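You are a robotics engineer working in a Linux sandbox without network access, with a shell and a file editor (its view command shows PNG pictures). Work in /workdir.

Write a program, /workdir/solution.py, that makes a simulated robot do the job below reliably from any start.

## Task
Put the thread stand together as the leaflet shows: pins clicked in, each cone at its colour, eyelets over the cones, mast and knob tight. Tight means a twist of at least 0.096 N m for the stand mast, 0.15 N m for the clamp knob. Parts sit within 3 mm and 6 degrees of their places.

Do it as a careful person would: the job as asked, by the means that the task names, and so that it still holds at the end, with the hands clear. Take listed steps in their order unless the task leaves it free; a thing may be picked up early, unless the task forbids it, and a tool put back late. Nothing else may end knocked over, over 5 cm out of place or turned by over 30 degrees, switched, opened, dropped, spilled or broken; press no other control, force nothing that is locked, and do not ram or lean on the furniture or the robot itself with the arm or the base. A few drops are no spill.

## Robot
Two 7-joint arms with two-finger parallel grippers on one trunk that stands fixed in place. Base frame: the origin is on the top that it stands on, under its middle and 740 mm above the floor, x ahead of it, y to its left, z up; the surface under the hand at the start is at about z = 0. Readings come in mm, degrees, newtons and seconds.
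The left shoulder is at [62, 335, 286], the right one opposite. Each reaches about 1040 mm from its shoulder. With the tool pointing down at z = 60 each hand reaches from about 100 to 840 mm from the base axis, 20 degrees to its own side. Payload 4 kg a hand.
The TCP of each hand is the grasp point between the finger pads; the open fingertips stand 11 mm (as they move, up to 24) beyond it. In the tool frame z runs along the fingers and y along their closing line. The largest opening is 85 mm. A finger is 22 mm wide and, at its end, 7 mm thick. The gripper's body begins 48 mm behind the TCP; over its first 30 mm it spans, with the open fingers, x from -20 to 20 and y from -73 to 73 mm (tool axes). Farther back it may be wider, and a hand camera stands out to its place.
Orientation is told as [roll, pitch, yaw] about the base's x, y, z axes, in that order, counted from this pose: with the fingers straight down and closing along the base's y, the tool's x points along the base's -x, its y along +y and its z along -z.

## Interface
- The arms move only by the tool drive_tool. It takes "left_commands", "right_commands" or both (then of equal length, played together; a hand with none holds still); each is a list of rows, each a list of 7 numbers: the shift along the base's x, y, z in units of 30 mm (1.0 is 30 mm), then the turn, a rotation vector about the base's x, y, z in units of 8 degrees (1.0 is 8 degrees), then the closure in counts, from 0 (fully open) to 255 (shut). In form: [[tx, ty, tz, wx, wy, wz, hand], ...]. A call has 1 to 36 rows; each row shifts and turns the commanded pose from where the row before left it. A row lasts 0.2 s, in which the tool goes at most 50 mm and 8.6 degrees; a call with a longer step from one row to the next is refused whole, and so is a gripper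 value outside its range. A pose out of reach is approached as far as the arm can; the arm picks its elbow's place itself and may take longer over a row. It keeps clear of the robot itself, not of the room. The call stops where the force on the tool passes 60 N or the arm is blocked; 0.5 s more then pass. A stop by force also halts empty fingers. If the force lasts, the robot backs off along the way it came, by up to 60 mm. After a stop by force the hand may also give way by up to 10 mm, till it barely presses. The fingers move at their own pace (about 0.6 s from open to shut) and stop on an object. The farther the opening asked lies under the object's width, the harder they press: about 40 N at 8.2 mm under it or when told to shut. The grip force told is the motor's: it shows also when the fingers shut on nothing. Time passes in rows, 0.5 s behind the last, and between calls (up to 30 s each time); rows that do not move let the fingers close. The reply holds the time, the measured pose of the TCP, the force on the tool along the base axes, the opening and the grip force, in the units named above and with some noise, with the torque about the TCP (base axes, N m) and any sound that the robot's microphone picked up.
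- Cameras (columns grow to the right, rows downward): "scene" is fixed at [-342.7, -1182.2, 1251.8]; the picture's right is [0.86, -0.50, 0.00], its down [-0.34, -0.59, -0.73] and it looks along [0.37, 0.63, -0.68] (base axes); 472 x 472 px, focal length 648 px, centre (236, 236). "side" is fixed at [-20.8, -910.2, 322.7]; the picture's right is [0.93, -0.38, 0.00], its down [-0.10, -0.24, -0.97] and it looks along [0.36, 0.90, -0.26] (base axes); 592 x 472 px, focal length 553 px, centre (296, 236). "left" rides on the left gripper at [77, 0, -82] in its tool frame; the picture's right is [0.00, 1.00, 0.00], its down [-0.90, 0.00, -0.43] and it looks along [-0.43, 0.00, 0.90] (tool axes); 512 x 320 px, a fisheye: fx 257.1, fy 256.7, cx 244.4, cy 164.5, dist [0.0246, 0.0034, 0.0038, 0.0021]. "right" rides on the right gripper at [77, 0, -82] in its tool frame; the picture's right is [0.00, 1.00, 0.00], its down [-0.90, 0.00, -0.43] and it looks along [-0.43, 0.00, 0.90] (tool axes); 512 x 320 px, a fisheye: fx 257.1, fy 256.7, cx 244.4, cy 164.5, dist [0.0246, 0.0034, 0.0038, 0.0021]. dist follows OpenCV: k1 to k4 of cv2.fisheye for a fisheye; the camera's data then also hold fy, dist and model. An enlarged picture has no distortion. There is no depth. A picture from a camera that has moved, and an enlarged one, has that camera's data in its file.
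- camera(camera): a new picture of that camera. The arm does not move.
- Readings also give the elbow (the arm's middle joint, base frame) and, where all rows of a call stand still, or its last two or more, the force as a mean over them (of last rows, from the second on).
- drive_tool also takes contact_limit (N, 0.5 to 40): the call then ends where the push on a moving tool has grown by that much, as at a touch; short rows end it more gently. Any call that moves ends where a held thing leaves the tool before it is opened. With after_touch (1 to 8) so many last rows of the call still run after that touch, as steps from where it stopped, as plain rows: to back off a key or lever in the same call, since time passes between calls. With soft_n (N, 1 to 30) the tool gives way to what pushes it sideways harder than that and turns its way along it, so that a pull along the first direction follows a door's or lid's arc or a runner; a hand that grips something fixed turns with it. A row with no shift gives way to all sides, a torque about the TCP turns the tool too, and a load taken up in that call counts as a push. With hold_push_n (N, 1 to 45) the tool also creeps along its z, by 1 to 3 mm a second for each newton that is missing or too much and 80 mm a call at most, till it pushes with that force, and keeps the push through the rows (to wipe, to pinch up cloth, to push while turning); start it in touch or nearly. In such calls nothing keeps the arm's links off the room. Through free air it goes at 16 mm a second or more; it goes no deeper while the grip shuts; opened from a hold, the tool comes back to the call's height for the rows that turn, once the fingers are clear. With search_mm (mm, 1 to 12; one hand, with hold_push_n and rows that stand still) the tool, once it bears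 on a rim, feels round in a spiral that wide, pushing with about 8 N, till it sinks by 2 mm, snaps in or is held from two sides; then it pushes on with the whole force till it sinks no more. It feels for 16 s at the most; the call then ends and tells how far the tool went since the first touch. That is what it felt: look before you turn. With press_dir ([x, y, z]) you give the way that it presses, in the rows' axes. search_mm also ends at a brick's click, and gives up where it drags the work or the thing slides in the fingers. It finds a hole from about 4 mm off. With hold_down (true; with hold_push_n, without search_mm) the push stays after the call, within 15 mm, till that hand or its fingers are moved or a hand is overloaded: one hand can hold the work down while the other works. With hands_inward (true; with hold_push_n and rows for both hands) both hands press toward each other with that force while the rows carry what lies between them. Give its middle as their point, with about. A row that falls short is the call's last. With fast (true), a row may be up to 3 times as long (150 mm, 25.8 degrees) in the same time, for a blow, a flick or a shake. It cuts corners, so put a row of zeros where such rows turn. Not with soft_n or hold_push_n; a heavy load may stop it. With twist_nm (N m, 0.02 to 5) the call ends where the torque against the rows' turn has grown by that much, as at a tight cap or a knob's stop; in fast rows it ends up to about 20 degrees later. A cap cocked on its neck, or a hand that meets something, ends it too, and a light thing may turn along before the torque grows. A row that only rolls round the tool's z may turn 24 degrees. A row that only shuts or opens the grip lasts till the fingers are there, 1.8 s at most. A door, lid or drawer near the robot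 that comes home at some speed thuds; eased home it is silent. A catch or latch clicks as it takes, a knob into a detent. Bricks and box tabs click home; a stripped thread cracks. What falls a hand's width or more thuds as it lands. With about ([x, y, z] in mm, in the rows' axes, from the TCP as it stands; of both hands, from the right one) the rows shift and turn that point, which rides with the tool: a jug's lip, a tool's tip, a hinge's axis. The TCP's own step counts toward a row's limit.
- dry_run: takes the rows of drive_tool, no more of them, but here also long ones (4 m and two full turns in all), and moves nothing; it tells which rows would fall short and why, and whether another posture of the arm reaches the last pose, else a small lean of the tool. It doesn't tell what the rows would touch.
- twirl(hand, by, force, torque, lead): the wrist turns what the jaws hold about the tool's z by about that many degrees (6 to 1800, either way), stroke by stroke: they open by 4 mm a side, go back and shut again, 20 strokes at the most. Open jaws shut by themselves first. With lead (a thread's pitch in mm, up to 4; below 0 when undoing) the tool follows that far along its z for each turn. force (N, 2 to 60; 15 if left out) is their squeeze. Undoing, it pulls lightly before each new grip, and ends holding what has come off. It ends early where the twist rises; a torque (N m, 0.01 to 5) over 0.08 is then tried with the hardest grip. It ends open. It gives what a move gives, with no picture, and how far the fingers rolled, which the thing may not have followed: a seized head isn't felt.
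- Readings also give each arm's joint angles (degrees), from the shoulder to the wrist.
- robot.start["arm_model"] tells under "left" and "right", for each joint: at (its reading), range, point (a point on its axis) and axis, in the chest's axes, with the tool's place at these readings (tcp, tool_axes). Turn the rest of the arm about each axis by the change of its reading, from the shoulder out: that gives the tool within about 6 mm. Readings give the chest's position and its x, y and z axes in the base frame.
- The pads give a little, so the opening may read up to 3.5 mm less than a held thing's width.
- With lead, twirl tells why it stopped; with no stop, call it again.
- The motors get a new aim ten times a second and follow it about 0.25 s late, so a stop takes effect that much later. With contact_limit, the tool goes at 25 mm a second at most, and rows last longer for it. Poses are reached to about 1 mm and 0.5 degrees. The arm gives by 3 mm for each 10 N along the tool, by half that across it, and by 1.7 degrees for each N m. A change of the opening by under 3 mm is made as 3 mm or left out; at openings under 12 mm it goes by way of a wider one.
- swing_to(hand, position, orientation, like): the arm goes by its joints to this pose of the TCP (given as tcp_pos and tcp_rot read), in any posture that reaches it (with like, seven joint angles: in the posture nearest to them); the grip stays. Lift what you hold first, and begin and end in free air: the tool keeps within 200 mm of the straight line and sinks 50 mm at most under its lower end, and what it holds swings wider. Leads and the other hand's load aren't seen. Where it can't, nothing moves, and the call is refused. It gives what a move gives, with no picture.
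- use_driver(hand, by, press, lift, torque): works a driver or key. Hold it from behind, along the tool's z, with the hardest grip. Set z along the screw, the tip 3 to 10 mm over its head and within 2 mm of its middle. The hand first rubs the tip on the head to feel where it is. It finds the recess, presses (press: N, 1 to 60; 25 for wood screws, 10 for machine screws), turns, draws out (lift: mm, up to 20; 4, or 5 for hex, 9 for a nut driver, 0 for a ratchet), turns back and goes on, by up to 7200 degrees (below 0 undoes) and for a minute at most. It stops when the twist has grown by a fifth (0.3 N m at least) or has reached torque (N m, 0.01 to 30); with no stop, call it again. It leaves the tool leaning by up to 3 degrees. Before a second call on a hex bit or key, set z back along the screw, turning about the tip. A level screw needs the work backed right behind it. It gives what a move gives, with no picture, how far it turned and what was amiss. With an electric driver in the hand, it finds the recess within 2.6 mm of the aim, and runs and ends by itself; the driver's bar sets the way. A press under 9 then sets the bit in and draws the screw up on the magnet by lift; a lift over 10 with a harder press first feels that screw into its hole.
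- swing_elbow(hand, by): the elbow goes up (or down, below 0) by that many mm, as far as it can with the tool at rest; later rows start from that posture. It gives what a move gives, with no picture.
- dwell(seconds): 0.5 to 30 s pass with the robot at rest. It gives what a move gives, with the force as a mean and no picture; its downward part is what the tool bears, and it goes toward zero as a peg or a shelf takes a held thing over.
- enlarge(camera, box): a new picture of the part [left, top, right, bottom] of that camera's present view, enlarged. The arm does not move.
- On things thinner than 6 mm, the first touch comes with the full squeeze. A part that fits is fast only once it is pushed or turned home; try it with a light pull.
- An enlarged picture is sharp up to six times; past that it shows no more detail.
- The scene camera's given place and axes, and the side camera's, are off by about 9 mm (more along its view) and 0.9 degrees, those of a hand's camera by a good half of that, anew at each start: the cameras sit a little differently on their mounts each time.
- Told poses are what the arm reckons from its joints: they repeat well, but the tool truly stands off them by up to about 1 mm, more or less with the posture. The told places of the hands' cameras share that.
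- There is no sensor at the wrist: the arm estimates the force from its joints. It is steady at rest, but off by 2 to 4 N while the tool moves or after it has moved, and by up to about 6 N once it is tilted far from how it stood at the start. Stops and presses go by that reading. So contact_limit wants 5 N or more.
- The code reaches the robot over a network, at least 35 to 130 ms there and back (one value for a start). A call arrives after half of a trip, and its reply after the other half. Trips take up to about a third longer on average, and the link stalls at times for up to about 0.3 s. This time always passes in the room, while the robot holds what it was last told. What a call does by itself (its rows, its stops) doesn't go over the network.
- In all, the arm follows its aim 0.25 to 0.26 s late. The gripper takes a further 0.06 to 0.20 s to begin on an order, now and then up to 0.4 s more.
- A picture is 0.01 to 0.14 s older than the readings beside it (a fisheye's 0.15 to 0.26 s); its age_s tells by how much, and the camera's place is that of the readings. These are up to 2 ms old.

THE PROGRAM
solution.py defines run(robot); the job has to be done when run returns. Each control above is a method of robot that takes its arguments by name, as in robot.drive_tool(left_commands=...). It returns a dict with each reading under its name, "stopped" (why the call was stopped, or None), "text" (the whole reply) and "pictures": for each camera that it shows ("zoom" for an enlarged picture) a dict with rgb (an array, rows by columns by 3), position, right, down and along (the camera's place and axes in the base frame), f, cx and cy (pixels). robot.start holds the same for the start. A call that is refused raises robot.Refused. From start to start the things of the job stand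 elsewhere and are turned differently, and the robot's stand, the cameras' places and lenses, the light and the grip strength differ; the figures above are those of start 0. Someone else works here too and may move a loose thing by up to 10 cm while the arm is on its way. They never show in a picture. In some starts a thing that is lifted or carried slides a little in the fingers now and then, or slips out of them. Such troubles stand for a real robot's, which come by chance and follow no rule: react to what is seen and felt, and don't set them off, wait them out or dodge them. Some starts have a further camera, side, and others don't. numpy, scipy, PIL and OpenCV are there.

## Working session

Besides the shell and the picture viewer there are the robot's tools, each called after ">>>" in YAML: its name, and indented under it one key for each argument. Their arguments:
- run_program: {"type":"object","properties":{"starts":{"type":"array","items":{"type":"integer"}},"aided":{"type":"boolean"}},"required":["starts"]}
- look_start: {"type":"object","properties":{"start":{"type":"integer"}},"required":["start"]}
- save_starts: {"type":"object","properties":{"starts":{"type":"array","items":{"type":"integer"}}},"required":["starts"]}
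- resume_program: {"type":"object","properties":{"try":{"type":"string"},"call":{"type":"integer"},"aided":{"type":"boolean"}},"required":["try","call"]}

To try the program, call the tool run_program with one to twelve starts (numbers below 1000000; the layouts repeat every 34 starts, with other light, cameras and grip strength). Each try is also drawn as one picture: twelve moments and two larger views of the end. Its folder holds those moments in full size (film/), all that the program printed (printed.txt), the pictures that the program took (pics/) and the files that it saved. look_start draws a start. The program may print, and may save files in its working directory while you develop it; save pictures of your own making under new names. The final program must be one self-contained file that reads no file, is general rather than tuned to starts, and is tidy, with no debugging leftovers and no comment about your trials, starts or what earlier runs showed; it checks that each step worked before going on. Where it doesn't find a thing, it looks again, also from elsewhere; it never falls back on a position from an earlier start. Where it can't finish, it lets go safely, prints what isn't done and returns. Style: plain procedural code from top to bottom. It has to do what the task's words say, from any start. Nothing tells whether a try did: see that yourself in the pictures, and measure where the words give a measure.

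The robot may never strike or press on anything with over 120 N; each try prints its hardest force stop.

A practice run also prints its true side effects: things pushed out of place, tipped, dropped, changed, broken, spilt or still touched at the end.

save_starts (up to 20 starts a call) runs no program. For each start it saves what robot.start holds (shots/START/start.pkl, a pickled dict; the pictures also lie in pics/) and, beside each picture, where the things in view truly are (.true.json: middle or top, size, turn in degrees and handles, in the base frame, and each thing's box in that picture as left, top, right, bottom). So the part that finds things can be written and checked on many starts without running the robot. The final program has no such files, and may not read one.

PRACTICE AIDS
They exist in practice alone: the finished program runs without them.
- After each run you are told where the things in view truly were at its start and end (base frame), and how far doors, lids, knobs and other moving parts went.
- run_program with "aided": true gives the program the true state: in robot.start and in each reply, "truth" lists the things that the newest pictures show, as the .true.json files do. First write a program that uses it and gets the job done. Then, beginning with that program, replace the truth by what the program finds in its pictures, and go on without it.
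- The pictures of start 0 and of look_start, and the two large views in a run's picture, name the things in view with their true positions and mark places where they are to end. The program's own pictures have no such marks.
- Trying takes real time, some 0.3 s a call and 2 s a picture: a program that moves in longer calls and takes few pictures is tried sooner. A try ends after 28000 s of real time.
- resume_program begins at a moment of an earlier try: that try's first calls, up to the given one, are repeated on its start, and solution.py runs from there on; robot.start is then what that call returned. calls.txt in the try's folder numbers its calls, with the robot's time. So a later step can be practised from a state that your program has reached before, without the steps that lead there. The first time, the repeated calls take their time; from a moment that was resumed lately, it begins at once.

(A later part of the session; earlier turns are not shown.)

```bash
cd /workdir && cat src/45_table.py src/50_space.py src/55_moves.py
```

```text
def ramp(values, start, end):
    return np.clip((values - start) / (end - start), 0.0, 1.0)


def tints(picture):
    """Per pixel, compared with the wooden top: how much redder, bluer and brighter it is, as logarithms."""
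    logs = np.log(cv2.GaussianBlur(picture["rgb"].astype(np.float32), (0, 0), 0.8) + 6.0)
    redder, bluer, brighter = logs[..., 0] - logs[..., 1], logs[..., 2] - logs[..., 1], logs[..., 1]
    wood = np.abs(redder - bluer - np.percentile(redder - bluer, 90)) < 0.15
    redder, bluer, brighter = (v - np.median(v[wood]) for v in (redder, bluer, brighter))
    wood = ((np.abs(redder) < 0.08) & (np.abs(bluer) < 0.08) & (brighter > -0.9)).astype(np.float32)
    total, weight = (cv2.GaussianBlur(cv2.resize(v, None, fx=0.125, fy=0.125, interpolation=cv2.INTER_AREA), (0, 0), 4.0)
                     for v in (wood * brighter, wood))
    return redder, bluer, brighter - cv2.resize(total / (weight + 1e-4), wood.shape[::-1])


def materials(picture):
    """For each kind of surface, how much each pixel looks like it."""
    redder, bluer, brighter = tints(picture)
    maps = {"red": ramp(redder, 0.3, 0.55), "green": ramp(-redder, 0.25, 0.4) * ramp(bluer, 0.25, 0.1),
            "yellow": ramp(-bluer, 0.2, 0.35) * ramp(redder, -0.25, -0.1), "blue": ramp(bluer, 0.45, 0.6)}
    maps["coloured"] = np.max(list(maps.values()), axis=0)
    maps["grey"] = np.maximum(ramp(bluer - redder, 0.1, 0.28), ramp(brighter, -0.8, -1.2)) * (1.0 - maps["coloured"])
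    maps["white"] = maps["grey"] * ramp(brighter, -0.35, -0.1)
    maps["dark"] = maps["grey"] * ramp(brighter, -0.15, -0.35)
    maps["wood"] = 1.0 - np.maximum(maps["grey"], maps["coloured"])
    maps["rack"] = maps["wood"] * ramp(redder - bluer - 0.3 * brighter, 0.05, 0.16)
    return maps


def table_view(job, pictures, low, high):
    """What the pictures show of a stretch of the table, ready to be laid onto a grid at any height."""
    x, y = np.meshgrid(np.arange(low[0], high[0], CELL), np.arange(low[1], high[1], CELL), indexing="ij")
    sights = []
    for picture in pictures:
        camera = camera_of(picture, job["mount"][picture["hand"]])
        fingers = np.vstack([box_points(*box, 2.5) for box in gripper_boxes(picture["opening"])])
        clear = np.ones(picture["rgb"].shape[:2], np.float32)
        for u, v in np.unique((project(camera, out_of(picture["tool"], fingers)) / 4).astype(int), axis=0).tolist():
            cv2.circle(clear, (4 * u + 2, 4 * v + 2), 9, 0.0, -1)
        clear[[0, -1]] = clear[:, [0, -1]] = 0.0
        sights.append({"camera": camera, "clear": clear, "maps": materials(picture), "pixels": {}})
    return {"pictures": pictures, "grid": np.stack([x, y, 0.0 * x], axis=-1), "sights": sights, "layers": {}}


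def layer(view, material, height):
    """Over the grid: how far the pictures agree on the material at that height. One sight of wood shows it is empty."""
    if (material, height) not in view["layers"]:
        seen = []
        for sight in view["sights"]:
            if height not in sight["pixels"]:
                sight["pixels"][height] = project(sight["camera"], view["grid"] + height * UP).astype(np.float32)
            maps = [sight["maps"][material], sight["maps"]["wood"], np.ones_like(sight["clear"])]
            seen.append(sample(np.dstack(maps) * sight["clear"][..., None], sight["pixels"][height]))
        like, wood, count = np.sum(seen, axis=0).transpose(2, 0, 1)
        if material == "wood":
            share = np.max(seen, axis=0)[..., 1]
        else:
            share = like / (0.7 * like + (0.7 if material == "rack" else 2.0) * np.abs(wood - like * (material == "rack"))
                            + 0.3 * count + 0.2)
        view["layers"][material, height] = share
    return view["layers"][material, height]


def match(view, shape, yaw):
    """Over the grid: how well the shape's patches of material are met with the shape standing there."""
    rows, columns = view["grid"].shape[:2]
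    score = np.ones((rows, columns), np.float32)
    for material, points in shape["patches"]:
        total = np.zeros_like(score)
        for x, y, z in points @ turn([0, 0, yaw]).T:
            i, j = round(x / CELL), round(y / CELL)
            if abs(i) < rows and abs(j) < columns:
                shifted = layer(view, material, round(z))[max(i, 0):rows + min(i, 0), max(j, 0):columns + min(j, 0)]
                total[max(-i, 0):rows - max(i, 0), max(-j, 0):columns - max(j, 0)] += shifted
        score *= 0.05 + total / len(points)
    return score ** (1.0 / len(shape["patches"]))


def likely_places(view, shape, taken, count):
    """The poses at which the shape's patches are best met, away from the points already taken, with their scores."""
    grid = view["grid"]
    free = np.ones(grid.shape[:2], np.uint8)
    for i, j in np.unique(np.round((taken[taken[:, 2] < 60, :2] - grid[0, 0, :2]) / CELL).astype(int), axis=0).tolist():
        cv2.circle(free, (j, i), 3, 0, -1)
    yaws = [0.0] if "round" in shape else np.arange(-180.0, 180.0, 3.0)
    scores = np.array([match(view, shape, yaw) for yaw in yaws])
    best, places = scores.max(axis=0), []
    for _ in range(count):
        i, j = np.unravel_index((best * free).argmax(), best.shape)
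        places.append(((grid[i, j], turn([0, 0, yaws[scores[:, i, j].argmax()]])), float(best[i, j])))
        cv2.circle(free, (int(j), int(i)), 6, 0, -1)
    return [(pose, score) for pose, score in places if score > 0.7 * places[0][1]]


def fit_on_table(job, pictures, shape, pose, width, screens=()):
    """Seek the shape's edges within a width round a pose and fit them. Gives the pose and the share of edges met."""
    freedoms = ON_TABLE if "round" in shape else TURNING_ON_TABLE
    shifts = np.linspace(-width, width, 21 if "round" in shape else 13)
    pose = search_pose(job, pictures, shape, pose, freedoms, [shifts, shifts, shifts[::2] / 3.0][:len(freedoms)], screens)
    return refine_pose(job, pictures, shape, pose, freedoms, screens, 0.3 + width / 5.0)


def spot(job, view, kind, taken):
    """Where a thing of this kind stands, and how sure that is (0 to 1)."""
    found = []
    for pose, score in likely_places(view, SHAPES[kind], taken, 4):
        pose, share = fit_on_table(job, view["pictures"], SHAPES[kind], pose, 15.0 if "cone" in kind else 9.0)
        found.append((pose, score * share))
    return max(found, key=lambda entry: entry[1])


CELL = 4.0


def pose_of(job, thing):
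    """A thing's pose in the base frame. It is kept relative to what bears it: the table, the stand or a hand."""
    if thing["on"] in HANDS:
        return joined(tool_pose(job, thing["on"]), thing["pose"])
    if thing["on"] == "stand":
        return joined(job["base"]["pose"], thing["pose"])
    return thing["pose"]


def held_by(job, hand):
    return next((thing for thing in job["things"] if thing["on"] == hand), None)


def other(hand):
    return HANDS[hand == "left"]


def tube(start, end, radius):
    """Points on the skin of a rod."""
    axis = line(start, end, 20.0)
    across = np.linalg.svd(axis[:1, 3:])[2][1:]
    return (axis[:, None, :3] + ring(radius, 0, 4 + int(radius / 4))[:, :2] @ across).reshape(-1, 3)


def trunk_points(job):
    """The robot's own post and the columns of its arms."""
    parts = [tube([0, 0, 0], [0, 0, 75], 52), box_points([-105, -35, 75], [85, 35, 110], 12), tube([15, 0, 110], [-215, 0, 900], 26)]
    return np.vstack(parts + [tube(shoulder * [1, 1, 0], shoulder + 50 * UP, 48) for shoulder in job["shoulder"].values()])


def arm_points(job, hand, pose, elbow):
    wrist = pose[0] - WRIST * pose[1][:, 2]
    corners = np.vstack([box_points(block[:3], block[3:6], 25) for block in hand_blocks(85.0)])
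    return np.vstack([out_of(pose, corners), tube(pose[0] - 75 * pose[1][:, 2], wrist, 44),
                      tube(wrist, elbow, 46), tube(elbow, job["shoulder"][hand], 48)])


def obstacles(job, without=(), arm=None):
    """Points of all that stands about, but for some things, and with an arm where it is now."""
    parts = [out_of(pose_of(job, thing), SHAPES[thing["kind"]]["solid"]) for thing in job["things"]
             if thing["on"] in ("table", "rack", "stand") and not any(thing is left_out for left_out in without)]
    if arm:
        parts.append(arm_points(job, arm, tool_pose(job, arm), np.array(job["now"][arm + "_elbow"])))
    return np.vstack(parts + [trunk_points(job)])


def hand_blocks(opening):
    """The hand in the tool's frame, one block a row: low corner, high corner and a radius added round the z axis."""
    behind = [[-54, -16, -118, -30, 16, -82, 0], [0, 0, -140, 0, 0, -75, 38], [40, -14, -116, 101, 14, -80, 0],
              [0, -46, -163, 81, 46, -139, 0], [0, 0, -355, 0, 0, -139, 45]]
    return np.vstack([np.pad(gripper_boxes(opening).reshape(-1, 6), [(0, 0), (0, 1)]), behind])


def gap_to_blocks(blocks, points):
    """The least distance from the points to the blocks, up to 60 mm."""
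    low, high = (blocks[:, :3] - blocks[:, 6:]).min(axis=0), (blocks[:, 3:6] + blocks[:, 6:]).max(axis=0)
    points = points[((points > low - 60.0) & (points < high + 60.0)).all(axis=1)][:, None]
    beyond = np.maximum(np.maximum(blocks[:, :3] - points, points - blocks[:, 3:6]), 0.0)
    aside = np.maximum(np.hypot(beyond[..., 0], beyond[..., 1]) - blocks[:, 6], 0.0)
    return float(np.hypot(aside, beyond[..., 2]).min(initial=60.0))


def clearance(job, pose, opening, points, load=None, floor=0.0):
    """How far the hand and its load keep from the points, the walls and (but for the fingertips) the floor under them."""
    blocks = hand_blocks(opening)
    gap = gap_to_blocks(blocks, into(pose, points))
    if load:
        gap = min(gap, gap_to_blocks(SHAPES[load["kind"]]["blocks"], into(joined(pose, load["pose"]), points)))
    for normal, level in [(-UP, -floor), *job["walls"]]:
        way = normal @ pose[1]
        far = np.maximum(blocks[2:, :3] * way, blocks[2:, 3:6] * way).sum(axis=1) + blocks[2:, 6] * math.hypot(*way[:2])
        gap = min(gap, level - normal @ pose[0] - far.max())
    return gap


def posture(job, hand, pose):
    """The arm with its elbow on top: its joint angles, the elbow's place, and the slack (mm) to the limits of its reach."""
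    shoulder = job["shoulder"][hand]
    span = pose[0] - WRIST * pose[1][:, 2] - shoulder
    reach, radius, bearing = np.linalg.norm(span), math.hypot(*span[:2]), heading(span)
    lift, fold = np.degrees(np.arccos(np.clip([(UPPER_ARM ** 2 + reach ** 2 - FOREARM ** 2) / (2 * UPPER_ARM * reach),
                                               (reach ** 2 - UPPER_ARM ** 2 - FOREARM ** 2) / (2 * UPPER_ARM * FOREARM)], -1, 1)))
    lean = heading([span[2], radius]) - lift
    hand_axes = (turn([0, 0, bearing]) @ turn([0, lean + fold, 0])).T @ pose[1]
    swivel = (heading(hand_axes[:, 2] + [1e-3, 0, 0]) + 90.0) % 180.0 - 90.0
    hand_axes = turn([0, 0, -swivel]) @ hand_axes
    bend = heading(hand_axes[[2, 0], 2])
    roll = wrap(heading((turn([0, -bend, 0]) @ hand_axes)[:, 0]) + 180.0)
    slack = min(reach - 252.0, 715.0 - reach, radius - 150.0, 3 * min(110.0 - abs(bend), 145.0 - abs(roll), 150.0 - abs(bearing)))
    elbow = shoulder + UPPER_ARM * (turn([0, 0, bearing]) @ turn([0, lean, 0]))[:, 2]
    return np.array([-bearing, lean, 0.0, fold, swivel, bend, roll]), elbow, slack


def polar(job, hand, pose):
    """A tool pose as the arm's column sees it: the wrist's bearing, radius and height, then twist, pitch and roll."""
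    wrist = pose[0] - WRIST * pose[1][:, 2]
    away = wrist - job["shoulder"][hand]
    yaw, pitch, roll = tool_angles(pose[1])
    return np.array([heading(away), math.hypot(*away[:2]), wrist[2], wrap(yaw - heading(away) - 180.0), pitch, roll])


def from_polar(job, hand, bearing, radius, height, twist=0.0, pitch=0.0, roll=0.0):
    axes = tool_axes(bearing + 180.0 + twist, pitch, roll)
    x, y = job["shoulder"][hand][:2] + radius * turn([0, 0, bearing])[:2, 0]
    return np.array([x, y, height]) + WRIST * axes[:, 2], axes


def arcs(job, hand, stops):
    """Poses a row apart through some polar stops: round the arm's column and never through the wrist's end stop."""
    poses = []
    for a, b in zip(stops, stops[1:]):
        span = np.abs(b - a)
        shift = np.linalg.norm([span[0] * (max(a[1], b[1]) + 100.0) / 57.3, span[1], span[2]]) + 2.0 * span[4]
        count = math.ceil(max(shift / 38.0, (abs(b[0] + b[3] - a[0] - a[3]) + span[4] + span[5]) / 7.8) - 1e-3)
        poses += [from_polar(job, hand, *(a + (b - a) * k / count)) for k in range(1, count + 1)]
    return poses


def route(job, hand, goal):
    """The lowest way to the goal that keeps clear of everything."""
    start, load = aimed_pose(job, hand), held_by(job, hand)
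    points, opening = obstacles(job, arm=other(hand)), job["now"][hand + "_opening"]
    a, b = polar(job, hand, start), polar(job, hand, goal)
    wanted = min(32.0, *(clearance(job, pose, opening, points, load) for pose in (start, goal))) - 2.0
    tightest = min(0.0, posture(job, hand, start)[2], posture(job, hand, goal)[2]) - 4.0
    best = (min(wanted, 6.0) - 0.1, None)
    for height in [None, *np.arange(min(a[2], b[2]), 900.0, 35.0)]:
        for radius in [None] if height is None else [None, 330.0, 470.0]:
            stops = [a, b]
            if height is not None:
                widest = np.interp(height, [300.0, 500.0, 600.0, 700.0, 800.0, 900.0], [710.0, 660.0, 570.0, 470.0, 340.0, 160.0])
                tops = [np.r_[stop[0], min(stop[1], widest), height, stop[3:]] for stop in (a, b)]
                middles = [np.r_[top[0], min(radius, widest), top[2:]] for top in tops] if radius else []
                stops = [a, tops[0], *middles, tops[1], b]
            poses, gap = arcs(job, hand, stops) or [goal], 60.0
            for pose in poses:
                gap = min(gap, clearance(job, pose, opening, points, load) if posture(job, hand, pose)[2] > tightest else -99.0)
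                if gap <= best[0]:
                    break
            if gap >= wanted:
                return poses
            best = max(best, (gap, poses), key=lambda entry: entry[0])
    if best[1] is None:
        raise Mishap(f"the {hand} hand has no clear way")
    return best[1]


def strain(job, hand, poses, opening, points, floor=0.0, limit=np.inf):
    """A cost for working at these poses: low where the arm is at ease and the hand has room, endless where it cannot."""
    postures = [posture(job, hand, pose) for pose in poses]
    if min(slack for _, _, slack in postures) < 0.0:
        return np.inf
    cost = max((joints[6] / 45.0) ** 2 + (joints[4] / 20.0) ** 2 + ((joints[3] - 95.0) / 30.0) ** 4 for joints, _, _ in postures)
    gap = 25.0
    for pose in poses:
        if cost + (25.0 - gap) ** 2 / 6.0 >= limit or gap < 3.0:
            break
        gap = min(gap, clearance(job, pose, opening, points, floor=floor))
    return cost + (25.0 - gap) ** 2 / 6.0 if gap >= 3.0 else np.inf


def easiest(job, hand, options, opening, points, floor=0.0):
    """Of some lists of poses, the one with the least strain, and that strain."""
    best = (None, np.inf)
    for poses in sorted(options, key=lambda poses: abs(polar(job, hand, poses[0])[3])):
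        cost = strain(job, hand, poses, opening, points, floor, best[1])
        best = (poses, cost) if cost < best[1] else best
    return best


def lead(job, hand, poses, **options):
    """Drive and check that it went through. Tells whether it ended early at a touch, where one was allowed."""
    reply = drive(job, hand, poses, **options)
    check_hold(job, hand)
    if reply["stopped"] and "contact_limit" not in options:
        raise Mishap(f"the {hand} hand was stopped: {reply['stopped']}")
    miss = relative(poses[-1], tool_pose(job, hand))
    if not reply["stopped"] and "contact_limit" not in options and max(np.linalg.norm(miss[0]), 100 * np.linalg.norm(miss[1] - np.eye(3))) > 6.0:
        raise Mishap(f"the {hand} hand fell short")
    return bool(reply["stopped"])


def nudge(job, hand, shift, **options):
    return lead(job, hand, [shifted(aimed_pose(job, hand), shift)], **options)


def travel(job, hand, goal):
    job["aim"][hand] = None
    lead(job, hand, route(job, hand, goal), still=1)


def settle(job, hand, pose, point=np.zeros(3)):
    """Correct the tool, which is near the pose, till a point in its frame is where that pose puts it."""
    for _ in range(4):
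        miss = out_of(tool_pose(job, hand), point) - out_of(pose, point)
        if np.linalg.norm(miss * [1.0, 1.0, 0.5]) < 0.35:
            return
        job["aim"][hand] = shifted(pose, miss)
        lead(job, hand, [pose], still=1)


def check_hold(job, hand):
    thing = held_by(job, hand)
    if thing is None:
        return
    grip = grip_of(thing)
    if job["now"][hand + "_opening"] < grip["width"] - 4.0 or job["now"][hand + "_gripper_force"] < 0.7:
        thing.update(pose=pose_of(job, thing), on=None)
        raise Mishap(f"the {thing['kind']} slipped out of the {hand} hand")


def ease_arm(job, hand):
    """Bring an elbow that has wandered aside back on top, high above the table."""
    if abs(job["now"][hand + "_joint angles"][2]) > 28.0 and not held_by(job, hand):
        bearing = np.clip(polar(job, hand, aimed_pose(job, hand))[0], -20.0, 20.0)
        pose = from_polar(job, hand, bearing, 340.0, 740.0)
        travel(job, hand, pose)
        joints = posture(job, hand, pose)[0] * job["mirror"][hand]
        call(job, "swing_to", hand=hand, position=pose[0].tolist(), orientation=list(tool_angles(pose[1])[::-1]), like=joints.tolist())
        job["aim"][hand] = None


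def make_room(job, hand, poses):
    """Park the other hand where it is well clear of this arm at these poses."""
    idle = other(hand)
    busy = cKDTree(np.vstack([arm_points(job, hand, pose, posture(job, hand, pose)[1]) for pose in poses]))
    now = arm_points(job, idle, tool_pose(job, idle), np.array(job["now"][idle + "_elbow"]))
    outward = np.sign(job["shoulder"][idle][1])
    parks = [from_polar(job, idle, outward * bearing, 290.0, 780.0) for bearing in (10.0, 35.0, 60.0, 85.0, 0.0)]
    parks = [pose for pose in parks if clearance(job, pose, 85.0, obstacles(job)) > 25.0]
    gaps = [min(busy.query(arm_points(job, idle, pose, posture(job, idle, pose)[1]))[0].min(), 140.0) for pose in parks]
    if parks and (tool_pose(job, idle)[0][2] < 400.0 or outward * polar(job, idle, tool_pose(job, idle))[0] < -2.0
                  or busy.query(now)[0].min() < max(gaps) - 10.0):
        travel(job, idle, parks[int(np.argmax(gaps))])
```

```bash
cd /workdir && cat src/60_search.py src/65_grip.py src/70_handle.py
```

```text
def screens_for(job, thing):
    """The turned parts near a thing that may hide some of it, and the wood round the foot of what stands in the rack."""
    place = pose_of(job, thing)[0]
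    screens = [(SHAPES[near["kind"]], pose_of(job, near)) for near in job["things"]
               if near is not thing and near["on"] and "round" in SHAPES[near["kind"]]
               and np.linalg.norm((pose_of(job, near)[0] - place)[:2]) < 250.0]
    return screens + [({"profile": [(20, 0), (20, 32)]}, upright(*place[:2]))] * (thing["on"] == "rack")


def raise_hands(job):
    """Lift both hands, untwist the wrists and bring each in front of its own column."""
    for hand in HANDS:
        place, axes = tool_pose(job, hand)
        drive(job, hand, [(np.r_[place[:2], max(place[2], 430.0)], axes)])
    for hand in HANDS:
        place, axes = aimed_pose(job, hand)
        roll = (job["now"][hand + "_joint angles"] * job["mirror"][hand])[6]
        drive(job, hand, [(place, turn([0, 0, roll * k / 4]) @ axes) for k in (1, 2, 3)])
        drive(job, hand, arcs(job, hand, [polar(job, hand, aimed_pose(job, hand)), np.array([0.0, 300.0, 780.0, 0, 0, 0])]))


def overview(job, variant):
    """Pictures of the whole table from high above; each variant is taken from other places."""
    swing, twist = ((0.0, 0.0), (-14.0, 65.0), (-28.0, -65.0))[variant % 3]
    pictures = []
    for hand in HANDS:
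        ease_arm(job, hand)
        outward = np.sign(job["shoulder"][hand][1])
        poses = [from_polar(job, hand, outward * (bearing + swing), radius, 735.0, twist, pitch if variant % 3 == 0 else 0.0)
                 for bearing, radius, pitch in ((0, 300, 0), (0, 435, 20), (-28, 462, 20), (-55, 352, 0))]
        if variant % 3:
            poses = [from_polar(job, hand, outward * 25.0, 290.0, 700.0, twist)] + poses
        make_room(job, hand, poses)
        for pose in poses:
            if clearance(job, pose, 85.0, obstacles(job)) > 20.0:
                travel(job, hand, pose)
                pictures.append(take_picture(job, hand))
    return pictures


def take_stock(job, view, things, least=0.55):
    """Seek the things in a view of the table. Those that are found stand on the table from then on."""
    for thing in things:
        thing["on"] = None
    for thing in things:
        pose, sure = spot(job, view, thing["kind"], obstacles(job))
        if sure > least * SHAPES[thing["kind"]].get("plainness", 1.0):
            thing.update(pose=pose, on="table")


def table_walls(view):
    """The far edges of the table, beyond which there may be walls, as outward normals and distances."""
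    wood = cv2.morphologyEx((layer(view, "wood", 0) > 0.7).astype(np.uint8), cv2.MORPH_OPEN, np.ones((7, 7), np.uint8))
    _, labels, sizes, _ = cv2.connectedComponentsWithStats(wood)
    top = view["grid"][labels == 1 + sizes[1:, cv2.CC_STAT_AREA].argmax()]
    slant = cv2.minAreaRect(top[:, :2].astype(np.float32))[2]
    walls = [(normal, (top @ normal).max()) for normal in (turn([0, 0, slant + 90 * k])[:, 0] for k in range(4))]
    return [(normal, level + 10.0) for normal, level in walls if level > 300.0 and normal[0] > -0.5]


def calibrate(job, hand):
    """Look at the base from many sides, near and far, to learn how this hand's camera sits."""
    base, pictures = job["base"], []
    middle, along = out_of(base["pose"], np.array([0, 14, 20.0])), base["pose"][1][:, 0]
    bearing = heading(middle - job["shoulder"][hand])
    views = [(middle + offset * along, tool_axes(bearing + 180.0 + twist, pitch), distance) for offset, twist, distance, pitch in (
        (0, 0, 300, 0), (70, -80, 260, 0), (-70, -80, 160, 0), (0, 0, 150, 0), (0, 0, 200, -22), (70, 80, 160, 0), (-70, 80, 260, 0), (0, 0, 280, 15))]
    views = [(aim, (aim - distance * axes[:, 2], axes)) for aim, axes, distance in views]
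    views = [(aim, pose) for aim, pose in views if posture(job, hand, pose)[2] > 0.0 and clearance(job, pose, 85.0, obstacles(job)) > 30.0]
    if len(views) < 3:
        raise Mishap(f"the {hand} hand cannot get a good look at the base")
    make_room(job, hand, [pose for _, pose in views])
    for aim, pose in views:
        travel(job, hand, pose)
        pictures.append(take_picture(job, hand, aim + np.outer([-60, 60], along), 70))
    pose = base["pose"]
    for count in (1, 3, len(pictures)):
        pose, miss = fit_mount(job, hand, pictures[:count], pose)
    if miss > 1.5:
        raise Mishap(f"the {hand} camera's pictures of the base do not agree")
    base["pose"] = pose


def survey(job, variant):
    """Calibrate both cameras and find everything on the table."""
    pictures = overview(job, variant)
    fixtures = [thing for thing in job["things"] if thing["kind"] in ("base", "leaflet", "rack")]
    view = table_view(job, pictures, *TABLE_REACH)
    job["walls"] = table_walls(view)
    take_stock(job, view, fixtures, 0.1)
    if job["base"]["on"] is None:
        raise Mishap("the base is not to be seen")
    for hand in HANDS[::-1]:
        calibrate(job, hand)
    view = table_view(job, pictures, *TABLE_REACH)
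    job["walls"] = table_walls(view)
    take_stock(job, view, [thing for thing in job["things"] if thing["kind"] not in ("pin", "mast")])
    if any(thing["on"] is None for thing in fixtures):
        raise Mishap("the base, the rack or the leaflet is not to be seen")
    racked = [thing for thing in job["things"] if thing["kind"] in ("pin", "mast")]
    for thing, x in zip(racked, (*RACK_PINS, RACK_MAST)):
        thing.update(pose=joined(fixtures[2]["pose"], upright(x, 0, 6)), on="rack")


def look_round(job, hand, point):
    """Pictures of the table round a point, from three sides."""
    pictures, bearing = [], heading(point - job["shoulder"][hand])
    for twist, side in ((-70.0, 1), (0.0, 0), (70.0, -1)):
        aim = point * [1, 1, 0] + 50.0 * side * turn([0, 0, bearing])[:, 1]
        options = [[(aim - distance * axes[:, 2], axes)] for distance in (240.0, 320.0) for pitch in (0.0, -20.0, 20.0)
                   for axes in [turn([0, 0, bearing]) @ turn([0, -pitch, 0]) @ tool_axes(180.0 + twist)]]
        poses, _ = easiest(job, hand, options, 85.0, obstacles(job))
        if poses:
            make_room(job, hand, poses)
            travel(job, hand, poses[0])
            pictures.append(take_picture(job, hand))
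    return pictures


def find_again(job, thing):
    """Seek a thing that is not where it was: round its last place first, then all over the table from new places."""
    if thing["kind"] in ("pin", "mast"):
        raise Mishap(f"the {thing['kind']} is lost")
    if thing["pose"] is not None:
        place = thing["pose"][0]
        hand = min(HANDS, key=lambda hand: np.linalg.norm(tool_pose(job, hand)[0] - place))
        set_opening(job, hand, 85.0)
        pictures = look_round(job, hand, place)
        reach = 360.0 if thing["kind"] in ("base", "bar") else 220.0
        if pictures:
            take_stock(job, table_view(job, pictures, place - reach, place + reach), [thing])
    for variant in (1, 2, 0):
        if thing["on"] is None:
            for hand in HANDS:
                set_opening(job, hand, 85.0)
            lost = [lost for lost in job["things"] if lost["on"] is None and lost["kind"] not in ("pin", "mast")]
            take_stock(job, table_view(job, overview(job, variant), *TABLE_REACH), lost)
    if thing["on"] is None:
        raise Mishap(f"the {thing['kind']} is not to be found")


def look_at(job, hand, thing, width, least):
    """Fit a standing thing in an enlarged picture. It counts as lost if too little of it is there."""
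    shape, pose = SHAPES[thing["kind"]], pose_of(job, thing)
    picture = take_picture(job, hand, out_of(pose, shape["solid"]), width + 4.0)
    pose, share = fit_on_table(job, [picture], shape, pose, width, screens_for(job, thing))
    if share < least:
        thing["on"] = None
        raise Mishap(f"the {thing['kind']} is not where it was")
    thing["pose"] = pose
    return picture


def find_ring(job, hand, centre, radius, width):
    """The middle of a level ring-shaped edge near a point, or None."""
    picture = take_picture(job, hand, centre, radius + width + 8.0)
    pose, share = fit_on_table(job, [picture], {"edges": circle([0, 0, 0], radius, 40), "round": True}, upright(*centre), width)
    return pose[0] if share > 0.6 else None


TABLE_REACH = ((-200.0, -720.0), (940.0, 720.0))


def fit_held(job, picture, kind, grip):
    """How a thing sits in the hand, also after sliding down or tipping in the fingers, and the share of its edges met."""
    tool, shape = picture["tool"], SHAPES[kind]
    was = joined(tool, grip)
    squash = tool[1] @ np.diag([1.0, min(1.0, picture["opening"] / 57.5) if kind == "pad" else 1.0, 1.0]) @ tool[1].T
    was, pinch = (was[0], squash @ was[1]), out_of(tool, np.array([0.0, 0.0, 12.0]))
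    across, aside, down = np.pad([tool[1][:, 0], tool[1][:, 1], -UP], [(0, 0), (0, 3)])
    tips = [about(tool[1][:, k], pinch, was) for k in (1, 0)]
    best = (was, -1.0)
    for slide in np.arange(0.0, 33.0, 4.0):
        grids = [np.arange(-2.0, 2.1, 0.5), np.arange(-3.0, 3.1, 0.5), np.arange(-21.0, 22.0, 3.0) if kind == "bar" else [0.0]]
        pose = search_pose(job, [picture], shape, nudged(was, slide * down), np.array([aside, down, tips[0]]), grids)
        pose, _ = refine_pose(job, [picture], shape, pose, np.array([across, aside, down, tips[1]]), reach=1.5)
        pose, share = refine_pose(job, [picture], shape, pose, np.array([across, aside, down, *tips]), reach=1.5)
        best = max(best, (pose, share), key=lambda entry: entry[1])
        if best[1] > 0.8:
            break
    axes = Rotation.from_matrix(np.linalg.inv(squash) @ best[0][1]).as_matrix()
    return relative(tool, (best[0][0], axes)), best[1]


def grip_of(thing):
    return GRIPS[thing["kind"].split()[-1]]


def grasp_pose(thing, pose, yaw, pitch):
    """The tool's pose for taking a thing that stands at a pose. A leaning tool meets it nearer its fingertips' low corner."""
    grip, axes = grip_of(thing), tool_axes(yaw, pitch)
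    over, lean = grip["contact"] - grip["lowest"], math.radians(abs(pitch))
    inward = min(11.0, over / max(2.0 * math.sin(lean), 1e-6))
    contact = [-np.sign(pitch) * (11.0 - inward), 0.0, fingertip(grip["width"]) - (over - inward * math.sin(lean)) / math.cos(lean)]
    return out_of(pose, np.array([0.0, grip["aside"], grip["contact"]])) - axes @ contact, axes


def pick_options(thing, pitch):
    """Ways to take a thing: for each the tool's pose in the grip, just above it and drawn back."""
    pose = thing["pose"]
    yaws = np.arange(0.0, 360.0, 15.0) if "round" in SHAPES[thing["kind"]] else heading(pose[1][:, 1]) + np.array([0.0, 180.0])
    grasps = [grasp_pose(thing, pose, yaw, pitch) for yaw in yaws]
    return [[grasp, shifted(grasp, 32.0 * UP), shifted(grasp, 32.0 * UP - 35.0 * grasp[1][:, 2]),
             shifted(grasp, 32.0 * UP - 70.0 * grasp[1][:, 2])] for grasp in grasps]


def holding_pose(target, grip):
    """The tool's pose that brings a thing, held at the grip's pose in the tool's frame, to the target."""
    axes = target[1] @ grip[1].T
    return target[0] - axes @ grip[0], axes


def place_options(job, thing, grip, seat):
    """Ways to seat a held thing: for each the tool's pose as it lets go, as the thing enters, and above the whole stand."""
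    target = joined(job["base"]["pose"], upright(*seat))
    entry = grip_of(thing)["entry"]
    above = max(entry, *(part["pose"][0][2] + SHAPES[part["kind"]]["blocks"][:, 5].max() for part in seated(job) + [job["base"]]))
    pin = SHAPES["pin"]["solid"] + [0, 0, 5.0 - seat[2]] if entry == PIN_TOP else np.zeros((0, 3))
    short = next(short for short in np.arange(0.0, 80.0) if gap_to_blocks(hand_blocks(85.0), out_of(grip, pin - short * UP)) > 3.0)
    yaws = np.arange(0.0, 360.0, 15.0) if "round" in SHAPES[thing["kind"]] else [0.0]
    poses = [holding_pose((target[0], turn([0, 0, yaw]) @ target[1]), grip) for yaw in yaws]
    return [[shifted(pose, rise * UP) for rise in (short, entry - seat[2] + HOVER, above - seat[2] + 30.0)] for pose in poses]


def seated(job, seat=None):
    return [thing for thing in job["things"] if thing["on"] == "stand"
            and (seat is None or np.linalg.norm(thing["pose"][0][:2] - seat[:2]) < 5.0)]


def plan_place(job, hand, thing, grip, seat):
    points = obstacles(job, [thing, job["base"]] + seated(job, seat))
    return easiest(job, hand, place_options(job, thing, grip, seat), grip_of(thing)["open"] - 4.0, points, 20.0)


def plan(job, thing, seat):
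    """The hand and the poses with which a thing is best taken and brought to its seat, and the strain of that."""
    best, grip = (np.inf, None, None, None), grip_of(thing)
    points = obstacles(job, [thing])
    for pitch in sorted(np.arange(-grip["lean"], grip["lean"] + 1.0, 5.0), key=abs):
        for hand in HANDS:
            cost = 10.0 * (pitch != 0) + 1.2 * abs(pitch)
            options = pick_options(thing, pitch)
            for group in [options] if "round" in SHAPES[thing["kind"]] else [[option] for option in options]:
                picking, more = easiest(job, hand, group, grip["open"], points) if cost < best[0] else (None, np.inf)
                if cost + more < best[0]:
                    placing, last = plan_place(job, hand, thing, relative(picking[0], thing["pose"]), seat)
                    best = min(best, (cost + more + last, hand, picking, placing), key=lambda entry: entry[0])
    return best


def pick(job, hand, thing, poses):
    """Take a thing and lift it clear."""
    grip, was = grip_of(thing), thing["pose"]
    yaw, pitch, _ = tool_angles(poses[0][1])
    job["closure"][hand] = closure_for(grip["open"])
    travel(job, hand, poses[-1])
    for width, rises in ((4.0 if thing["on"] == "rack" else 9.0, (32.0, 0.0)), (2.5, (0.0,))):
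        look_at(job, hand, thing, width, 0.45)
        turned = 0.0 if "round" in SHAPES[thing["kind"]] else heading((was[1].T @ thing["pose"][1])[:, 0])
        grasp = grasp_pose(thing, thing["pose"], yaw + turned, pitch)
        if lead(job, hand, [shifted(grasp, rise * UP) for rise in rises], step=5.0, still=1, contact_limit=8.0):
            lead(job, hand, poses[1:])
            thing["on"] = None
            raise Mishap(f"the fingers met something on their way to the {thing['kind']}")
    settle(job, hand, grasp)
    place, axes = relative(tool_pose(job, hand), thing["pose"])
    reply = set_opening(job, hand, grip["shut"])
    if abs(reply[hand + "_opening"] - grip["width"]) > 3.5 or reply[hand + "_gripper_force"] < 0.7:
        set_opening(job, hand, grip["open"])
        lead(job, hand, poses[1:])
        thing["on"] = None
        raise Mishap(f"the fingers did not close on the {thing['kind']}")
    thing.update(on=hand, pose=(place * [1, 0, 1], axes))
    lead(job, hand, [shifted(grasp, 32.0 * UP)], step=6.0)
    lead(job, hand, [shifted(poses[-1], grasp[0] - poses[0][0])], step=20.0)


def bring_over(job, hand, thing, seat):
    """Carry the held thing to its seat and measure that. Gives the tool's poses just above the entry and for letting go."""
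    grip, shape = grip_of(thing), SHAPES[thing["kind"]]
    poses, _ = plan_place(job, hand, thing, thing["pose"], seat)
    if poses is None:
        raise Mishap(f"the {thing['kind']} cannot be brought to its seat as it is held")
    was = job["base"]["pose"]
    travel(job, hand, poses[-1])
    look_at(job, hand, job["base"], 9.0, 0.4)
    release, over, high = (joined(job["base"]["pose"], relative(was, pose)) for pose in poses)
    entry, lean = out_of(job["base"]["pose"], np.r_[seat[:2], grip["entry"]]), np.zeros(3)
    if grip["ring"]:
        toward = unit(over[1][:, 0] * [1, 1, 0])
        extent = (shape["solid"] @ joined(over, thing["pose"])[1].T @ toward).max()
        beside = -(extent + 11.0) * toward + 6.0 * UP
        lead(job, hand, [shifted(high, beside), shifted(over, beside)], still=1)
        found = find_ring(job, hand, entry, grip["ring"], 4.0)
        lean = lean if found is None else found - entry
        lead(job, hand, [shifted(over, lean + 6.0 * UP)], step=15.0)
    share = np.interp(joined(release, thing["pose"])[0][2], [0.0, PIN_TOP], [0.3, 1.0]) if grip["entry"] == PIN_TOP else 1.0
    return shifted(over, lean), shifted(release, share * lean)


def thread_on(job, hand, thing, over, depth):
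    """Lower the held thing till it has entered by some depth. Where it meets a rim, try gently a little to the side."""
    for aside in np.vstack([np.zeros(3), ring(1.5, 0, 6), ring(3.0, 0, 8)]):
        start = shifted(over, aside)
        lead(job, hand, [start], step=10.0, still=1)
        settle(job, hand, start, thing["pose"][0])
        nudge(job, hand, -(HOVER + depth) * UP, step=1.0, still=1, contact_limit=5.0)
        if pose_of(job, thing)[0][2] < grip_of(thing)["entry"] - 3.0:
            return
        nudge(job, hand, (start[0][2] - aimed_pose(job, hand)[0][2]) * UP)
    raise Mishap(f"the {thing['kind']} does not go on")


def let_go(job, hand, thing, seat):
    """Open the fingers round a seated thing and draw them up clear of it."""
    thing.update(on="stand", pose=upright(*seat))
    nudge(job, hand, max(0.0, tool_pose(job, hand)[0][2] - aimed_pose(job, hand)[0][2]) * UP, contact_limit=40.0)
    set_opening(job, hand, grip_of(thing)["open"] - 4.0)
    top = max(grip_of(thing)["entry"], seat[2] + SHAPES[thing["kind"]]["blocks"][:, 5].max())
    nudge(job, hand, (top + 60.0 - aimed_pose(job, hand)[0][2]) * UP, step=15.0, still=1)


PIN_TOP, HOVER = 105.0, 3.5
GRIPS = {kind: dict(zip(("lowest", "contact", "aside", "width", "open", "shut", "lean", "entry", "ring"), values)) for kind, values in {
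    "pin": (63.5, 82.0, 0.0, 8.0, 28.0, 0.0, 15, 20.0, 4.5),
    "pad": (1.5, 6.5, 0.0, 53.5, 74.0, 52.2, 40, PIN_TOP, 3.0),
    "insert": (6.0, 12.0, 0.0, 34.0, 54.0, 0.0, 40, PIN_TOP, 3.0),
    "cone": (75.7, 81.0, 0.0, 42.8, 64.0, 0.0, 40, PIN_TOP, None),
    "mast": (157.6, 180.0, 0.0, 16.0, 36.0, 0.0, 0, 34.0, 3.0),
    "bar": (1.5, 6.0, -24.3, 14.0, 36.0, 0.0, 30, 242.0, 2.1),
    "knob": (3.5, 10.0, 0.0, 25.6, 48.0, 0.0, 0, 242.0, 2.1)}.items()}
```

```bash
cd /workdir && cat src/80_steps.py; cat dev/harness3.py dev/res.py dev/off.py dev/L dev/sub.py dev/m.py
```

```text
def fetch(job, kind, seat):
    """Take the handiest free part of a kind and start it into its seat. Gives the hand, the part and the pose to let go."""
    if job["base"]["on"] is None:
        find_again(job, job["base"])
    parts = [thing for thing in job["things"] if thing["kind"] == kind and thing["on"] != "stand"]
    thing = next((thing for thing in parts if thing["on"] in HANDS), None)
    if thing is None:
        for lost in parts:
            if lost["on"] is None and (lost["pose"] is not None and kind != "pin" or all(part["on"] is None for part in parts)):
                find_again(job, lost)
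        plans = [(*plan(job, thing, seat), thing) for thing in parts if thing["on"]]
        cost, hand, picking, placing, thing = min(plans, key=lambda entry: entry[0])
        if hand is None:
            raise Mishap(f"no hand can take the {kind} to its seat")
        ease_arm(job, hand)
        make_room(job, hand, picking + placing)
        pick(job, hand, thing, picking)
    hand = thing["on"]
    over, release = bring_over(job, hand, thing, seat)
    job["heard"] = ""
    thread_on(job, hand, thing, over, {"knob": 5.0, "mast": 7.0}.get(kind, 8.0))
    return hand, thing, release


def click_pin(job, seat):
    hand, pin, _ = fetch(job, "pin", seat)
    for _ in range(24):
        if "snap" in job["heard"] or job["now"][hand + "_force"][2] > 50.0:
            break
        nudge(job, hand, -3.0 * UP, step=1.0, contact_limit=30.0)
    nudge(job, hand, -1.5 * UP, step=1.0, contact_limit=30.0)
    let_go(job, hand, pin, seat)
    if "snap" not in job["heard"]:
        raise Mishap("the pin does not click in")


def stack_part(job, kind, seat):
    hand, thing, release = fetch(job, kind, seat)
    lead(job, hand, [release], step=5.0, still=1, contact_limit=6.0)
    let_go(job, hand, thing, seat)


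def screw_tight(job, hand, lead_mm, torque):
    """Turn what the hand holds till it is tight. The fingers end open."""
    for _ in range(6):
        reply = call(job, "twirl", hand=hand, by=900, force=20, torque=torque, lead=lead_mm)
        job["aim"][hand], job["closure"][hand] = None, closure_for(reply[hand + "_opening"])
        if reply["stopped"]:
            return "torque" in reply["stopped"]
    return False


def screw_mast(job, seat):
    hand, mast, _ = fetch(job, "mast", seat)
    nudge(job, hand, -6.0 * UP, step=1.0, contact_limit=6.0)
    mast.update(on="stand", pose=upright(*seat))
    tight = screw_tight(job, hand, 1.25, 0.15)
    let_go(job, hand, mast, seat)
    if not tight:
        raise Mishap("the mast does not get tight")


def lay_bar(job, seat):
    hand, bar, release = fetch(job, "bar", seat)
    nudge(job, hand, (release[0][2] - 1.0 - tool_pose(job, hand)[0][2]) * UP, step=2.0, contact_limit=6.0)
    let_go(job, hand, bar, seat)


def fork_options(base, end):
    """Poses for straddling one end of the guide bar, so that the knob cannot drag it round: at the bar and drawn back."""
    options = []
    for pitch in (-50.0, -45.0, -55.0, -40.0, -60.0):
        axes = base[1] @ tool_axes(90.0 + 90.0 * end, pitch)
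        corner = out_of(base, np.array([80.0 * end, 13.35, 213.0]))
        pose = (corner - axes @ [11.0, 0.0, fingertip(FORK)], axes)
        options.append([pose, shifted(pose, 45.0 * UP - 20.0 * axes[:, 2])])
    return options


def fork_bar(job, hand):
    """With this hand, keep the guide bar from turning with the knob. Gives the pose to draw back to."""
    stand = seated(job, np.array([0.0, 56.0]))
    choices = [(*easiest(job, hand, fork_options(job["base"]["pose"], end), FORK, obstacles(job, stand, other(hand))), end) for end in (-1, 1)]
    poses, _, end = min(choices, key=lambda entry: entry[1])
    if poses is None:
        raise Mishap("the guide bar cannot be held")
    job["closure"][hand], was = closure_for(FORK + 24.0), job["base"]["pose"]
    travel(job, hand, poses[1])
    look_at(job, hand, job["base"], 4.0, 0.3)
    poses = [joined(job["base"]["pose"], relative(was, pose)) for pose in poses]
    lead(job, hand, poses[::-1], step=5.0, still=1, contact_limit=8.0)
    set_opening(job, hand, FORK)
    return poses[1]


def clamp_bar(job, seat):
    hand, knob, _ = fetch(job, "knob", seat)
    nudge(job, hand, -5.0 * UP, step=1.0, contact_limit=6.0)
    back = fork_bar(job, other(hand))
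    knob.update(on="stand", pose=upright(*seat))
    tight = screw_tight(job, hand, 1.0, 0.22)
    set_opening(job, other(hand), FORK + 24.0)
    lead(job, other(hand), [back], step=10.0)
    let_go(job, hand, knob, seat)
    if not tight:
        raise Mishap("the knob does not get tight")


def steps():
    """The leaflet's steps in their order: what each is called, what does it and with which arguments."""
    return ([(f"the pin at the {colour} mark", click_pin, [np.array([x, 0, 5.0])]) for colour, x in zip(COLOURS, SEATS)]
            + [(f"the {kind} at the {colour} mark", stack_part, [kind, np.array([x, 0, z])])
               for kind, z in (("pad", 20.0), ("insert", 29.0)) for colour, x in zip(COLOURS, SEATS)]
            + [(f"the {colour} cone", stack_part, [colour + " cone", np.array([x, 0, 29.0])]) for colour, x in zip(COLOURS, SEATS)]
            + [(f"the {name}", action, [np.array([0, 56.0, z])])
               for name, action, z in (("mast", screw_mast, 20.0), ("guide bar", lay_bar, 220.0), ("knob", clamp_bar, 230.0))])


def new_job(robot):
    start = robot.start
    kinds = ["base", "leaflet", "rack", "bar", *(colour + " cone" for colour in COLOURS), *["pad"] * 4, *["insert"] * 4, "knob", *["pin"] * 4, "mast"]
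    things = [{"kind": kind, "on": None, "pose": None} for kind in kinds]
    job = {"robot": robot, "now": start, "things": things, "base": things[0], "walls": [], "heard": "",
           "aim": {hand: None for hand in HANDS}, "closure": {hand: 0.0 for hand in HANDS},
           "mount": {hand: np.zeros(6) for hand in HANDS}, "shoulder": {}, "mirror": {}, "lens": {}}
    for hand in HANDS:
        points = start["arm_model"][hand]["point"]
        job["shoulder"][hand] = np.array([*points[0][:2], points[1][2]]) + start["chest position"]
        job["mirror"][hand] = np.where(np.arange(7) % 2, 1.0, -np.sign(start["arm_model"][hand]["axis"][0][2]))
        job["lens"][hand] = take_picture(job, hand)
    return job


def attempt(job, name, action, arguments):
    count = len(seated(job))
    for _ in range(3):
        try:
            if len(seated(job)) == count:
                action(job, *arguments)
            return True
        except Mishap as mishap:
            print(f"{name}: {mishap}")
    return False


def run(robot):
    job = new_job(robot)
    raise_hands(job)
    if not any(attempt(job, "the first look", survey, [variant]) for variant in range(3)):
        return
    for name, action, arguments in steps():
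        if not attempt(job, name, action, arguments):
            print("not done:", name)
            break
    for hand in HANDS:
        travel(job, hand, from_polar(job, hand, 0.0, 290.0, 780.0))


FORK = 12.8


import sys,pickle,time,traceback
A=np.array; np.set_printoptions(suppress=True,precision=1,linewidth=200)
_run=run; J={}; N=[0]; CALLS=[0]; MISH=[]; _print=print
def print(*a):
    s=' '.join(str(x) for x in a); MISH.append(s); log('PRINT',s)
def log(*a): _print(f"[{CALLS[0]} {J['job']['now']['t'] if J else 0:.0f}]",*a,file=LOG)
def st(job,h):
    r=job['now']; return f"{h[0]} {A(r[h+'_tcp_pos'])} {A(r[h+'_tcp_rot'])} F{A(r[h+'_force'])} op {r[h+'_opening']}/{r[h+'_gripper_force']} q{[int(x) for x in r[h+'_joint angles']]}"
_call=call
def call(job,control,**k):
    J['job']=job; r=_call(job,control,**k); CALLS[0]+=1
    extra=[l for l in r['text'].split('\n') if l.startswith(('heard','stopped','the ','fingers','strokes')) or 'reach' in l or 'short' in l]
    h=k.get('hand') or ('left' if 'left_commands' in k else 'right')
    if control not in('camera','enlarge') and (extra or 'contact_limit' in k or control!='drive_tool'): log('  ',control[:5],st(job,h),[e[:95] for e in extra])
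    if r.get('truth'): J['truth']=r['truth']
    return r
def dump(job,pic,shape,pose,tag,screens=()):
    cam=camera_of(pic,job['mount'][pic['hand']]); e=visible_edges(pic,cam,shape,pose,screens); im=pic['rgb'].copy()
    for u,v in project(cam,out_of(pose,e[:,:3])): cv2.circle(im,(int(round(u*8)),int(round(v*8))),7,(0,255,0),-1,cv2.LINE_AA,3)
    cv2.imwrite(f'o{CALLS[0]:03d}_{tag}.jpg',im[...,::-1],[1,80])
def kind_of(shape): return next((k for k,s in SHAPES.items() if s is shape),'ring').split()[-1]
def slim(p): return {k:v for k,v in p.items() if k!='slopes'}
_fit=fit_on_table
def fit_on_table(job,pictures,shape,pose,width,screens=()):
    p2,s=_fit(job,pictures,shape,pose,width,screens)
    if len(pictures)==1:
        log('fit',kind_of(shape),p2[0],f'{heading(p2[1][:,0]):.1f} d',p2[0]-pose[0],f'share {s:.2f}'); dump(job,pictures[0],shape,p2,kind_of(shape),screens)
    return p2,s
_spot=spot
def spot(job,view,kind,taken):
    p,s=_spot(job,view,kind,taken); log('spot',kind,p[0][:2],f'{heading(p[1][:,0]):.1f} {s:.2f}'); return p,s
_view=table_view
def table_view(job,pictures,low,high):
    pickle.dump(dict(P=[slim(p) for p in pictures],mount=job['mount'],low=low,high=high,things=job['things'],shoulder=job['shoulder']),open(f'view{CALLS[0]:03d}.pkl','wb')); return _view(job,pictures,low,high)
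_mount=fit_mount
def fit_mount(job,hand,pictures,base):
    r=_mount(job,hand,pictures,base); log('mount',hand,len(pictures),job['mount'][hand],r[0][0],f'{r[1]:.2f}'); return r
TN={'pad':'felt pad','insert':'cone insert','bar':'guide bar','cone':'thread cone','pin':'spool pin','mast':'mast','knob':'knob'}
def true_hold(job,hand,thing,tag):
    if 'truth' not in job['robot'].start: return
    pic=take_picture(job,hand,out_of(pose_of(job,thing),SHAPES[thing['kind']]['solid']),10)
    pickle.dump(dict(pic=slim(pic),mount=job['mount'],kind=thing['kind'],grip=thing['pose'],tag=tag),open(f'held{CALLS[0]:03d}.pkl','wb'))
    P=pose_of(job,thing); dump(job,pic,SHAPES[thing['kind']],P,'held')
    c=out_of(P,A([0,-25.75,5]) if thing['kind']=='bar' else A([0,0,SHAPES[thing['kind']]['blocks'][0,5]/2]))
    T=[t for t in J.get('truth',[]) if TN[thing['kind'].split()[-1]] in t['name']]
    if T:
        t=min(T,key=lambda t:np.linalg.norm(t['centre']-c)); log('TRUE',tag,thing['kind'],'off in tool',(t['centre']-c)@tool_pose(job,hand)[1],'tilt',t['tilt'])
_pick=pick
def pick(job,hand,thing,poses):
    log('PICK',thing['kind'],hand,thing['pose'][0],'yaw,pitch',A(tool_angles(poses[0][1])[:2])); _pick(job,hand,thing,poses); log('  picked',st(job,hand),'grip',thing['pose'][0]); true_hold(job,hand,thing,'lifted')
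_bring=bring_over
def bring_over(job,hand,thing,seat):
    r=_bring(job,hand,thing,seat); log('  over',r[0][0],'release',r[1][0]); true_hold(job,hand,thing,'over'); return r
_let=let_go
def let_go(job,hand,thing,seat):
    _let(job,hand,thing,seat)
    if 'truth' in job['robot'].start:
        P=pose_of(job,thing); pic=take_picture(job,hand,out_of(P,SHAPES[thing['kind']]['solid']),15); dump(job,pic,SHAPES[thing['kind']],P,'left',screens_for(job,thing))
        pickle.dump(dict(pic=slim(pic),mount=job['mount'],kind=thing['kind'],pose=P,screens=screens_for(job,thing)),open(f'left{CALLS[0]:03d}.pkl','wb'))
_attempt=attempt
def attempt(job,name,action,arguments):
    log('=====',name); pickle.dump(dict({k:v for k,v in job.items() if k!='robot'},now={k:v for k,v in job['now'].items() if k not in('pictures','truth')},step=name),open(f'job{CALLS[0]:03d}.pkl','wb')); return _attempt(job,name,action,arguments)
def run(robot):
    global LOG
    LOG=open('log.txt','w',buffering=1); t0=time.time()
    try: (dev_run if 'dev_run' in globals() else _run)(robot)
    except Exception: log(traceback.format_exc()); MISH.append(traceback.format_exc()[-300:])
    _print('; '.join(MISH)[:600],f'real {time.time()-t0:.0f}')


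def load_job(robot, cands):
    r=robot.dwell(seconds=0.5); best=None
    for tr,c in cands:
        for l in open(f'/workdir/runs/{tr}/log.txt'):
            if l.startswith(f'[{c} ') and '=====' in l:
                job=pickle.load(open(f'/workdir/runs/{tr}/job{c:03d}.pkl','rb'))
                d=abs(float(l.split()[1][:-1])-r['t'])+min(np.linalg.norm(job['aim'][h][0]-r[h+'_tcp_pos']) if job['aim'][h] else 5 for h in HANDS)
                if best is None or d<best[0]: best=(d,job,c,l.split('===== ')[1].strip())
    d,job,c,name=best; job.update(robot=robot,now=r); CALLS[0]=c+1; J['job']=job
    if 'mirror' not in job: job['mirror']={'left':np.ones(7),'right':A([-1,1,-1,1,-1,1,-1.])}
    log('resumed',name,d); return job,[s[0] for s in steps()].index(name)
import glob,pickle,time,sys,os
for f in sorted(glob.glob('/workdir/src/*.py')): exec(compile(open(f).read(),f,'exec'))
A=np.array; np.set_printoptions(suppress=True,precision=2,linewidth=200)
def up(x,y,z=0,yaw=0): return (A([x,y,z],float),turn([0,0,yaw]))
RUNS=sorted(glob.glob('/workdir/runs/019_*'))
def load(R):
    G=pickle.load(open(R+'/geo.pkl','rb')); job=dict(mount={h:np.zeros(6) for h in HANDS},shoulder=G['shoulder'],lens=G['lens'],things=[])
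    if os.path.exists(R+'/mount.pkl'): job['mount']=pickle.load(open(R+'/mount.pkl','rb'))
    return G,job
def tbase(G):
    t=[t for t in G['truth'] if t['name']=='stand base'][0]; R=turn([0,0,t['yaw']]); return (A([*t['centre'][:2],0])-14*R[:,1],R)
def overlay(job,pic,shape,pose,im=None,col=(0,255,0)):
    cam=camera_of(pic,job['mount'][pic['hand']]); e=visible_edges(pic,cam,shape,pose,()); im=pic['rgb'].copy() if im is None else im
    for u,v in project(cam,out_of(pose,e[:,:3])): cv2.circle(im,(int(round(u*8)),int(round(v*8))),5,col,-1,cv2.LINE_AA,3)
    return im
def mont(ims,cols,path='/workdir/tmp/m.png',scale=1):
    ims=[np.dstack([i]*3) if i.ndim==2 else i for i in ims]; ims=[np.clip(i*255,0,255).astype(np.uint8) if i.dtype!=np.uint8 else i for i in ims]
    ims+=[ims[0]*0]*(-len(ims)%cols); M=np.vstack([np.hstack(ims[k:k+cols]) for k in range(0,len(ims),cols)])
    cv2.imwrite(path,cv2.resize(M,None,fx=scale,fy=scale,interpolation=cv2.INTER_AREA)[...,::-1])
#!/bin/bash
grep -v -E "spot|mount" /workdir/runs/$1/log.txt | sed -E "s/stopped in row ([0-9]+) \([a-z]+ hand\): the force on the tool changed by as much[^'\"]*/touch@\1/; s/ +/ /g; s/\[ /[/g" | cut -c1-${W:-190}
def sub(p,a,b,n=1):
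    p='/workdir/src/'+p if '/' not in p else '/workdir/'+p; s=open(p).read(); assert a in s,(p,a); open(p,'w').write(s.replace(a,b) if n==0 else s.replace(a,b,n))
def between(p,a,b,new):
    p='/workdir/src/'+p if '/' not in p else '/workdir/'+p; s=open(p).read(); i=s.index(a); j=s.index(b,i) if b else len(s); open(p,'w').write(s[:i]+new+s[j:])
import sys,cv2,numpy as np,glob
fs=[f for a in sys.argv[3:] for f in sorted(glob.glob(a))]; cols=int(sys.argv[1]); S=int(sys.argv[2]); ims=[]
for f in fs:
    im=cv2.imread(f); k=S/max(im.shape[:2]); im=cv2.resize(im,None,fx=k,fy=k,interpolation=cv2.INTER_AREA); c=np.zeros((S,S,3),np.uint8); c[:im.shape[0],:im.shape[1]]=im[:S,:S]
    cv2.putText(c,f.split('start')[-1][:22],(3,12),0,0.42,(0,255,255)); ims.append(c)
ims+=[ims[0]*0]*(-len(ims)%cols); cv2.imwrite('/workdir/tmp/m.png',np.vstack([np.hstack(ims[k:k+cols]) for k in range(0,len(ims),cols)]))
```

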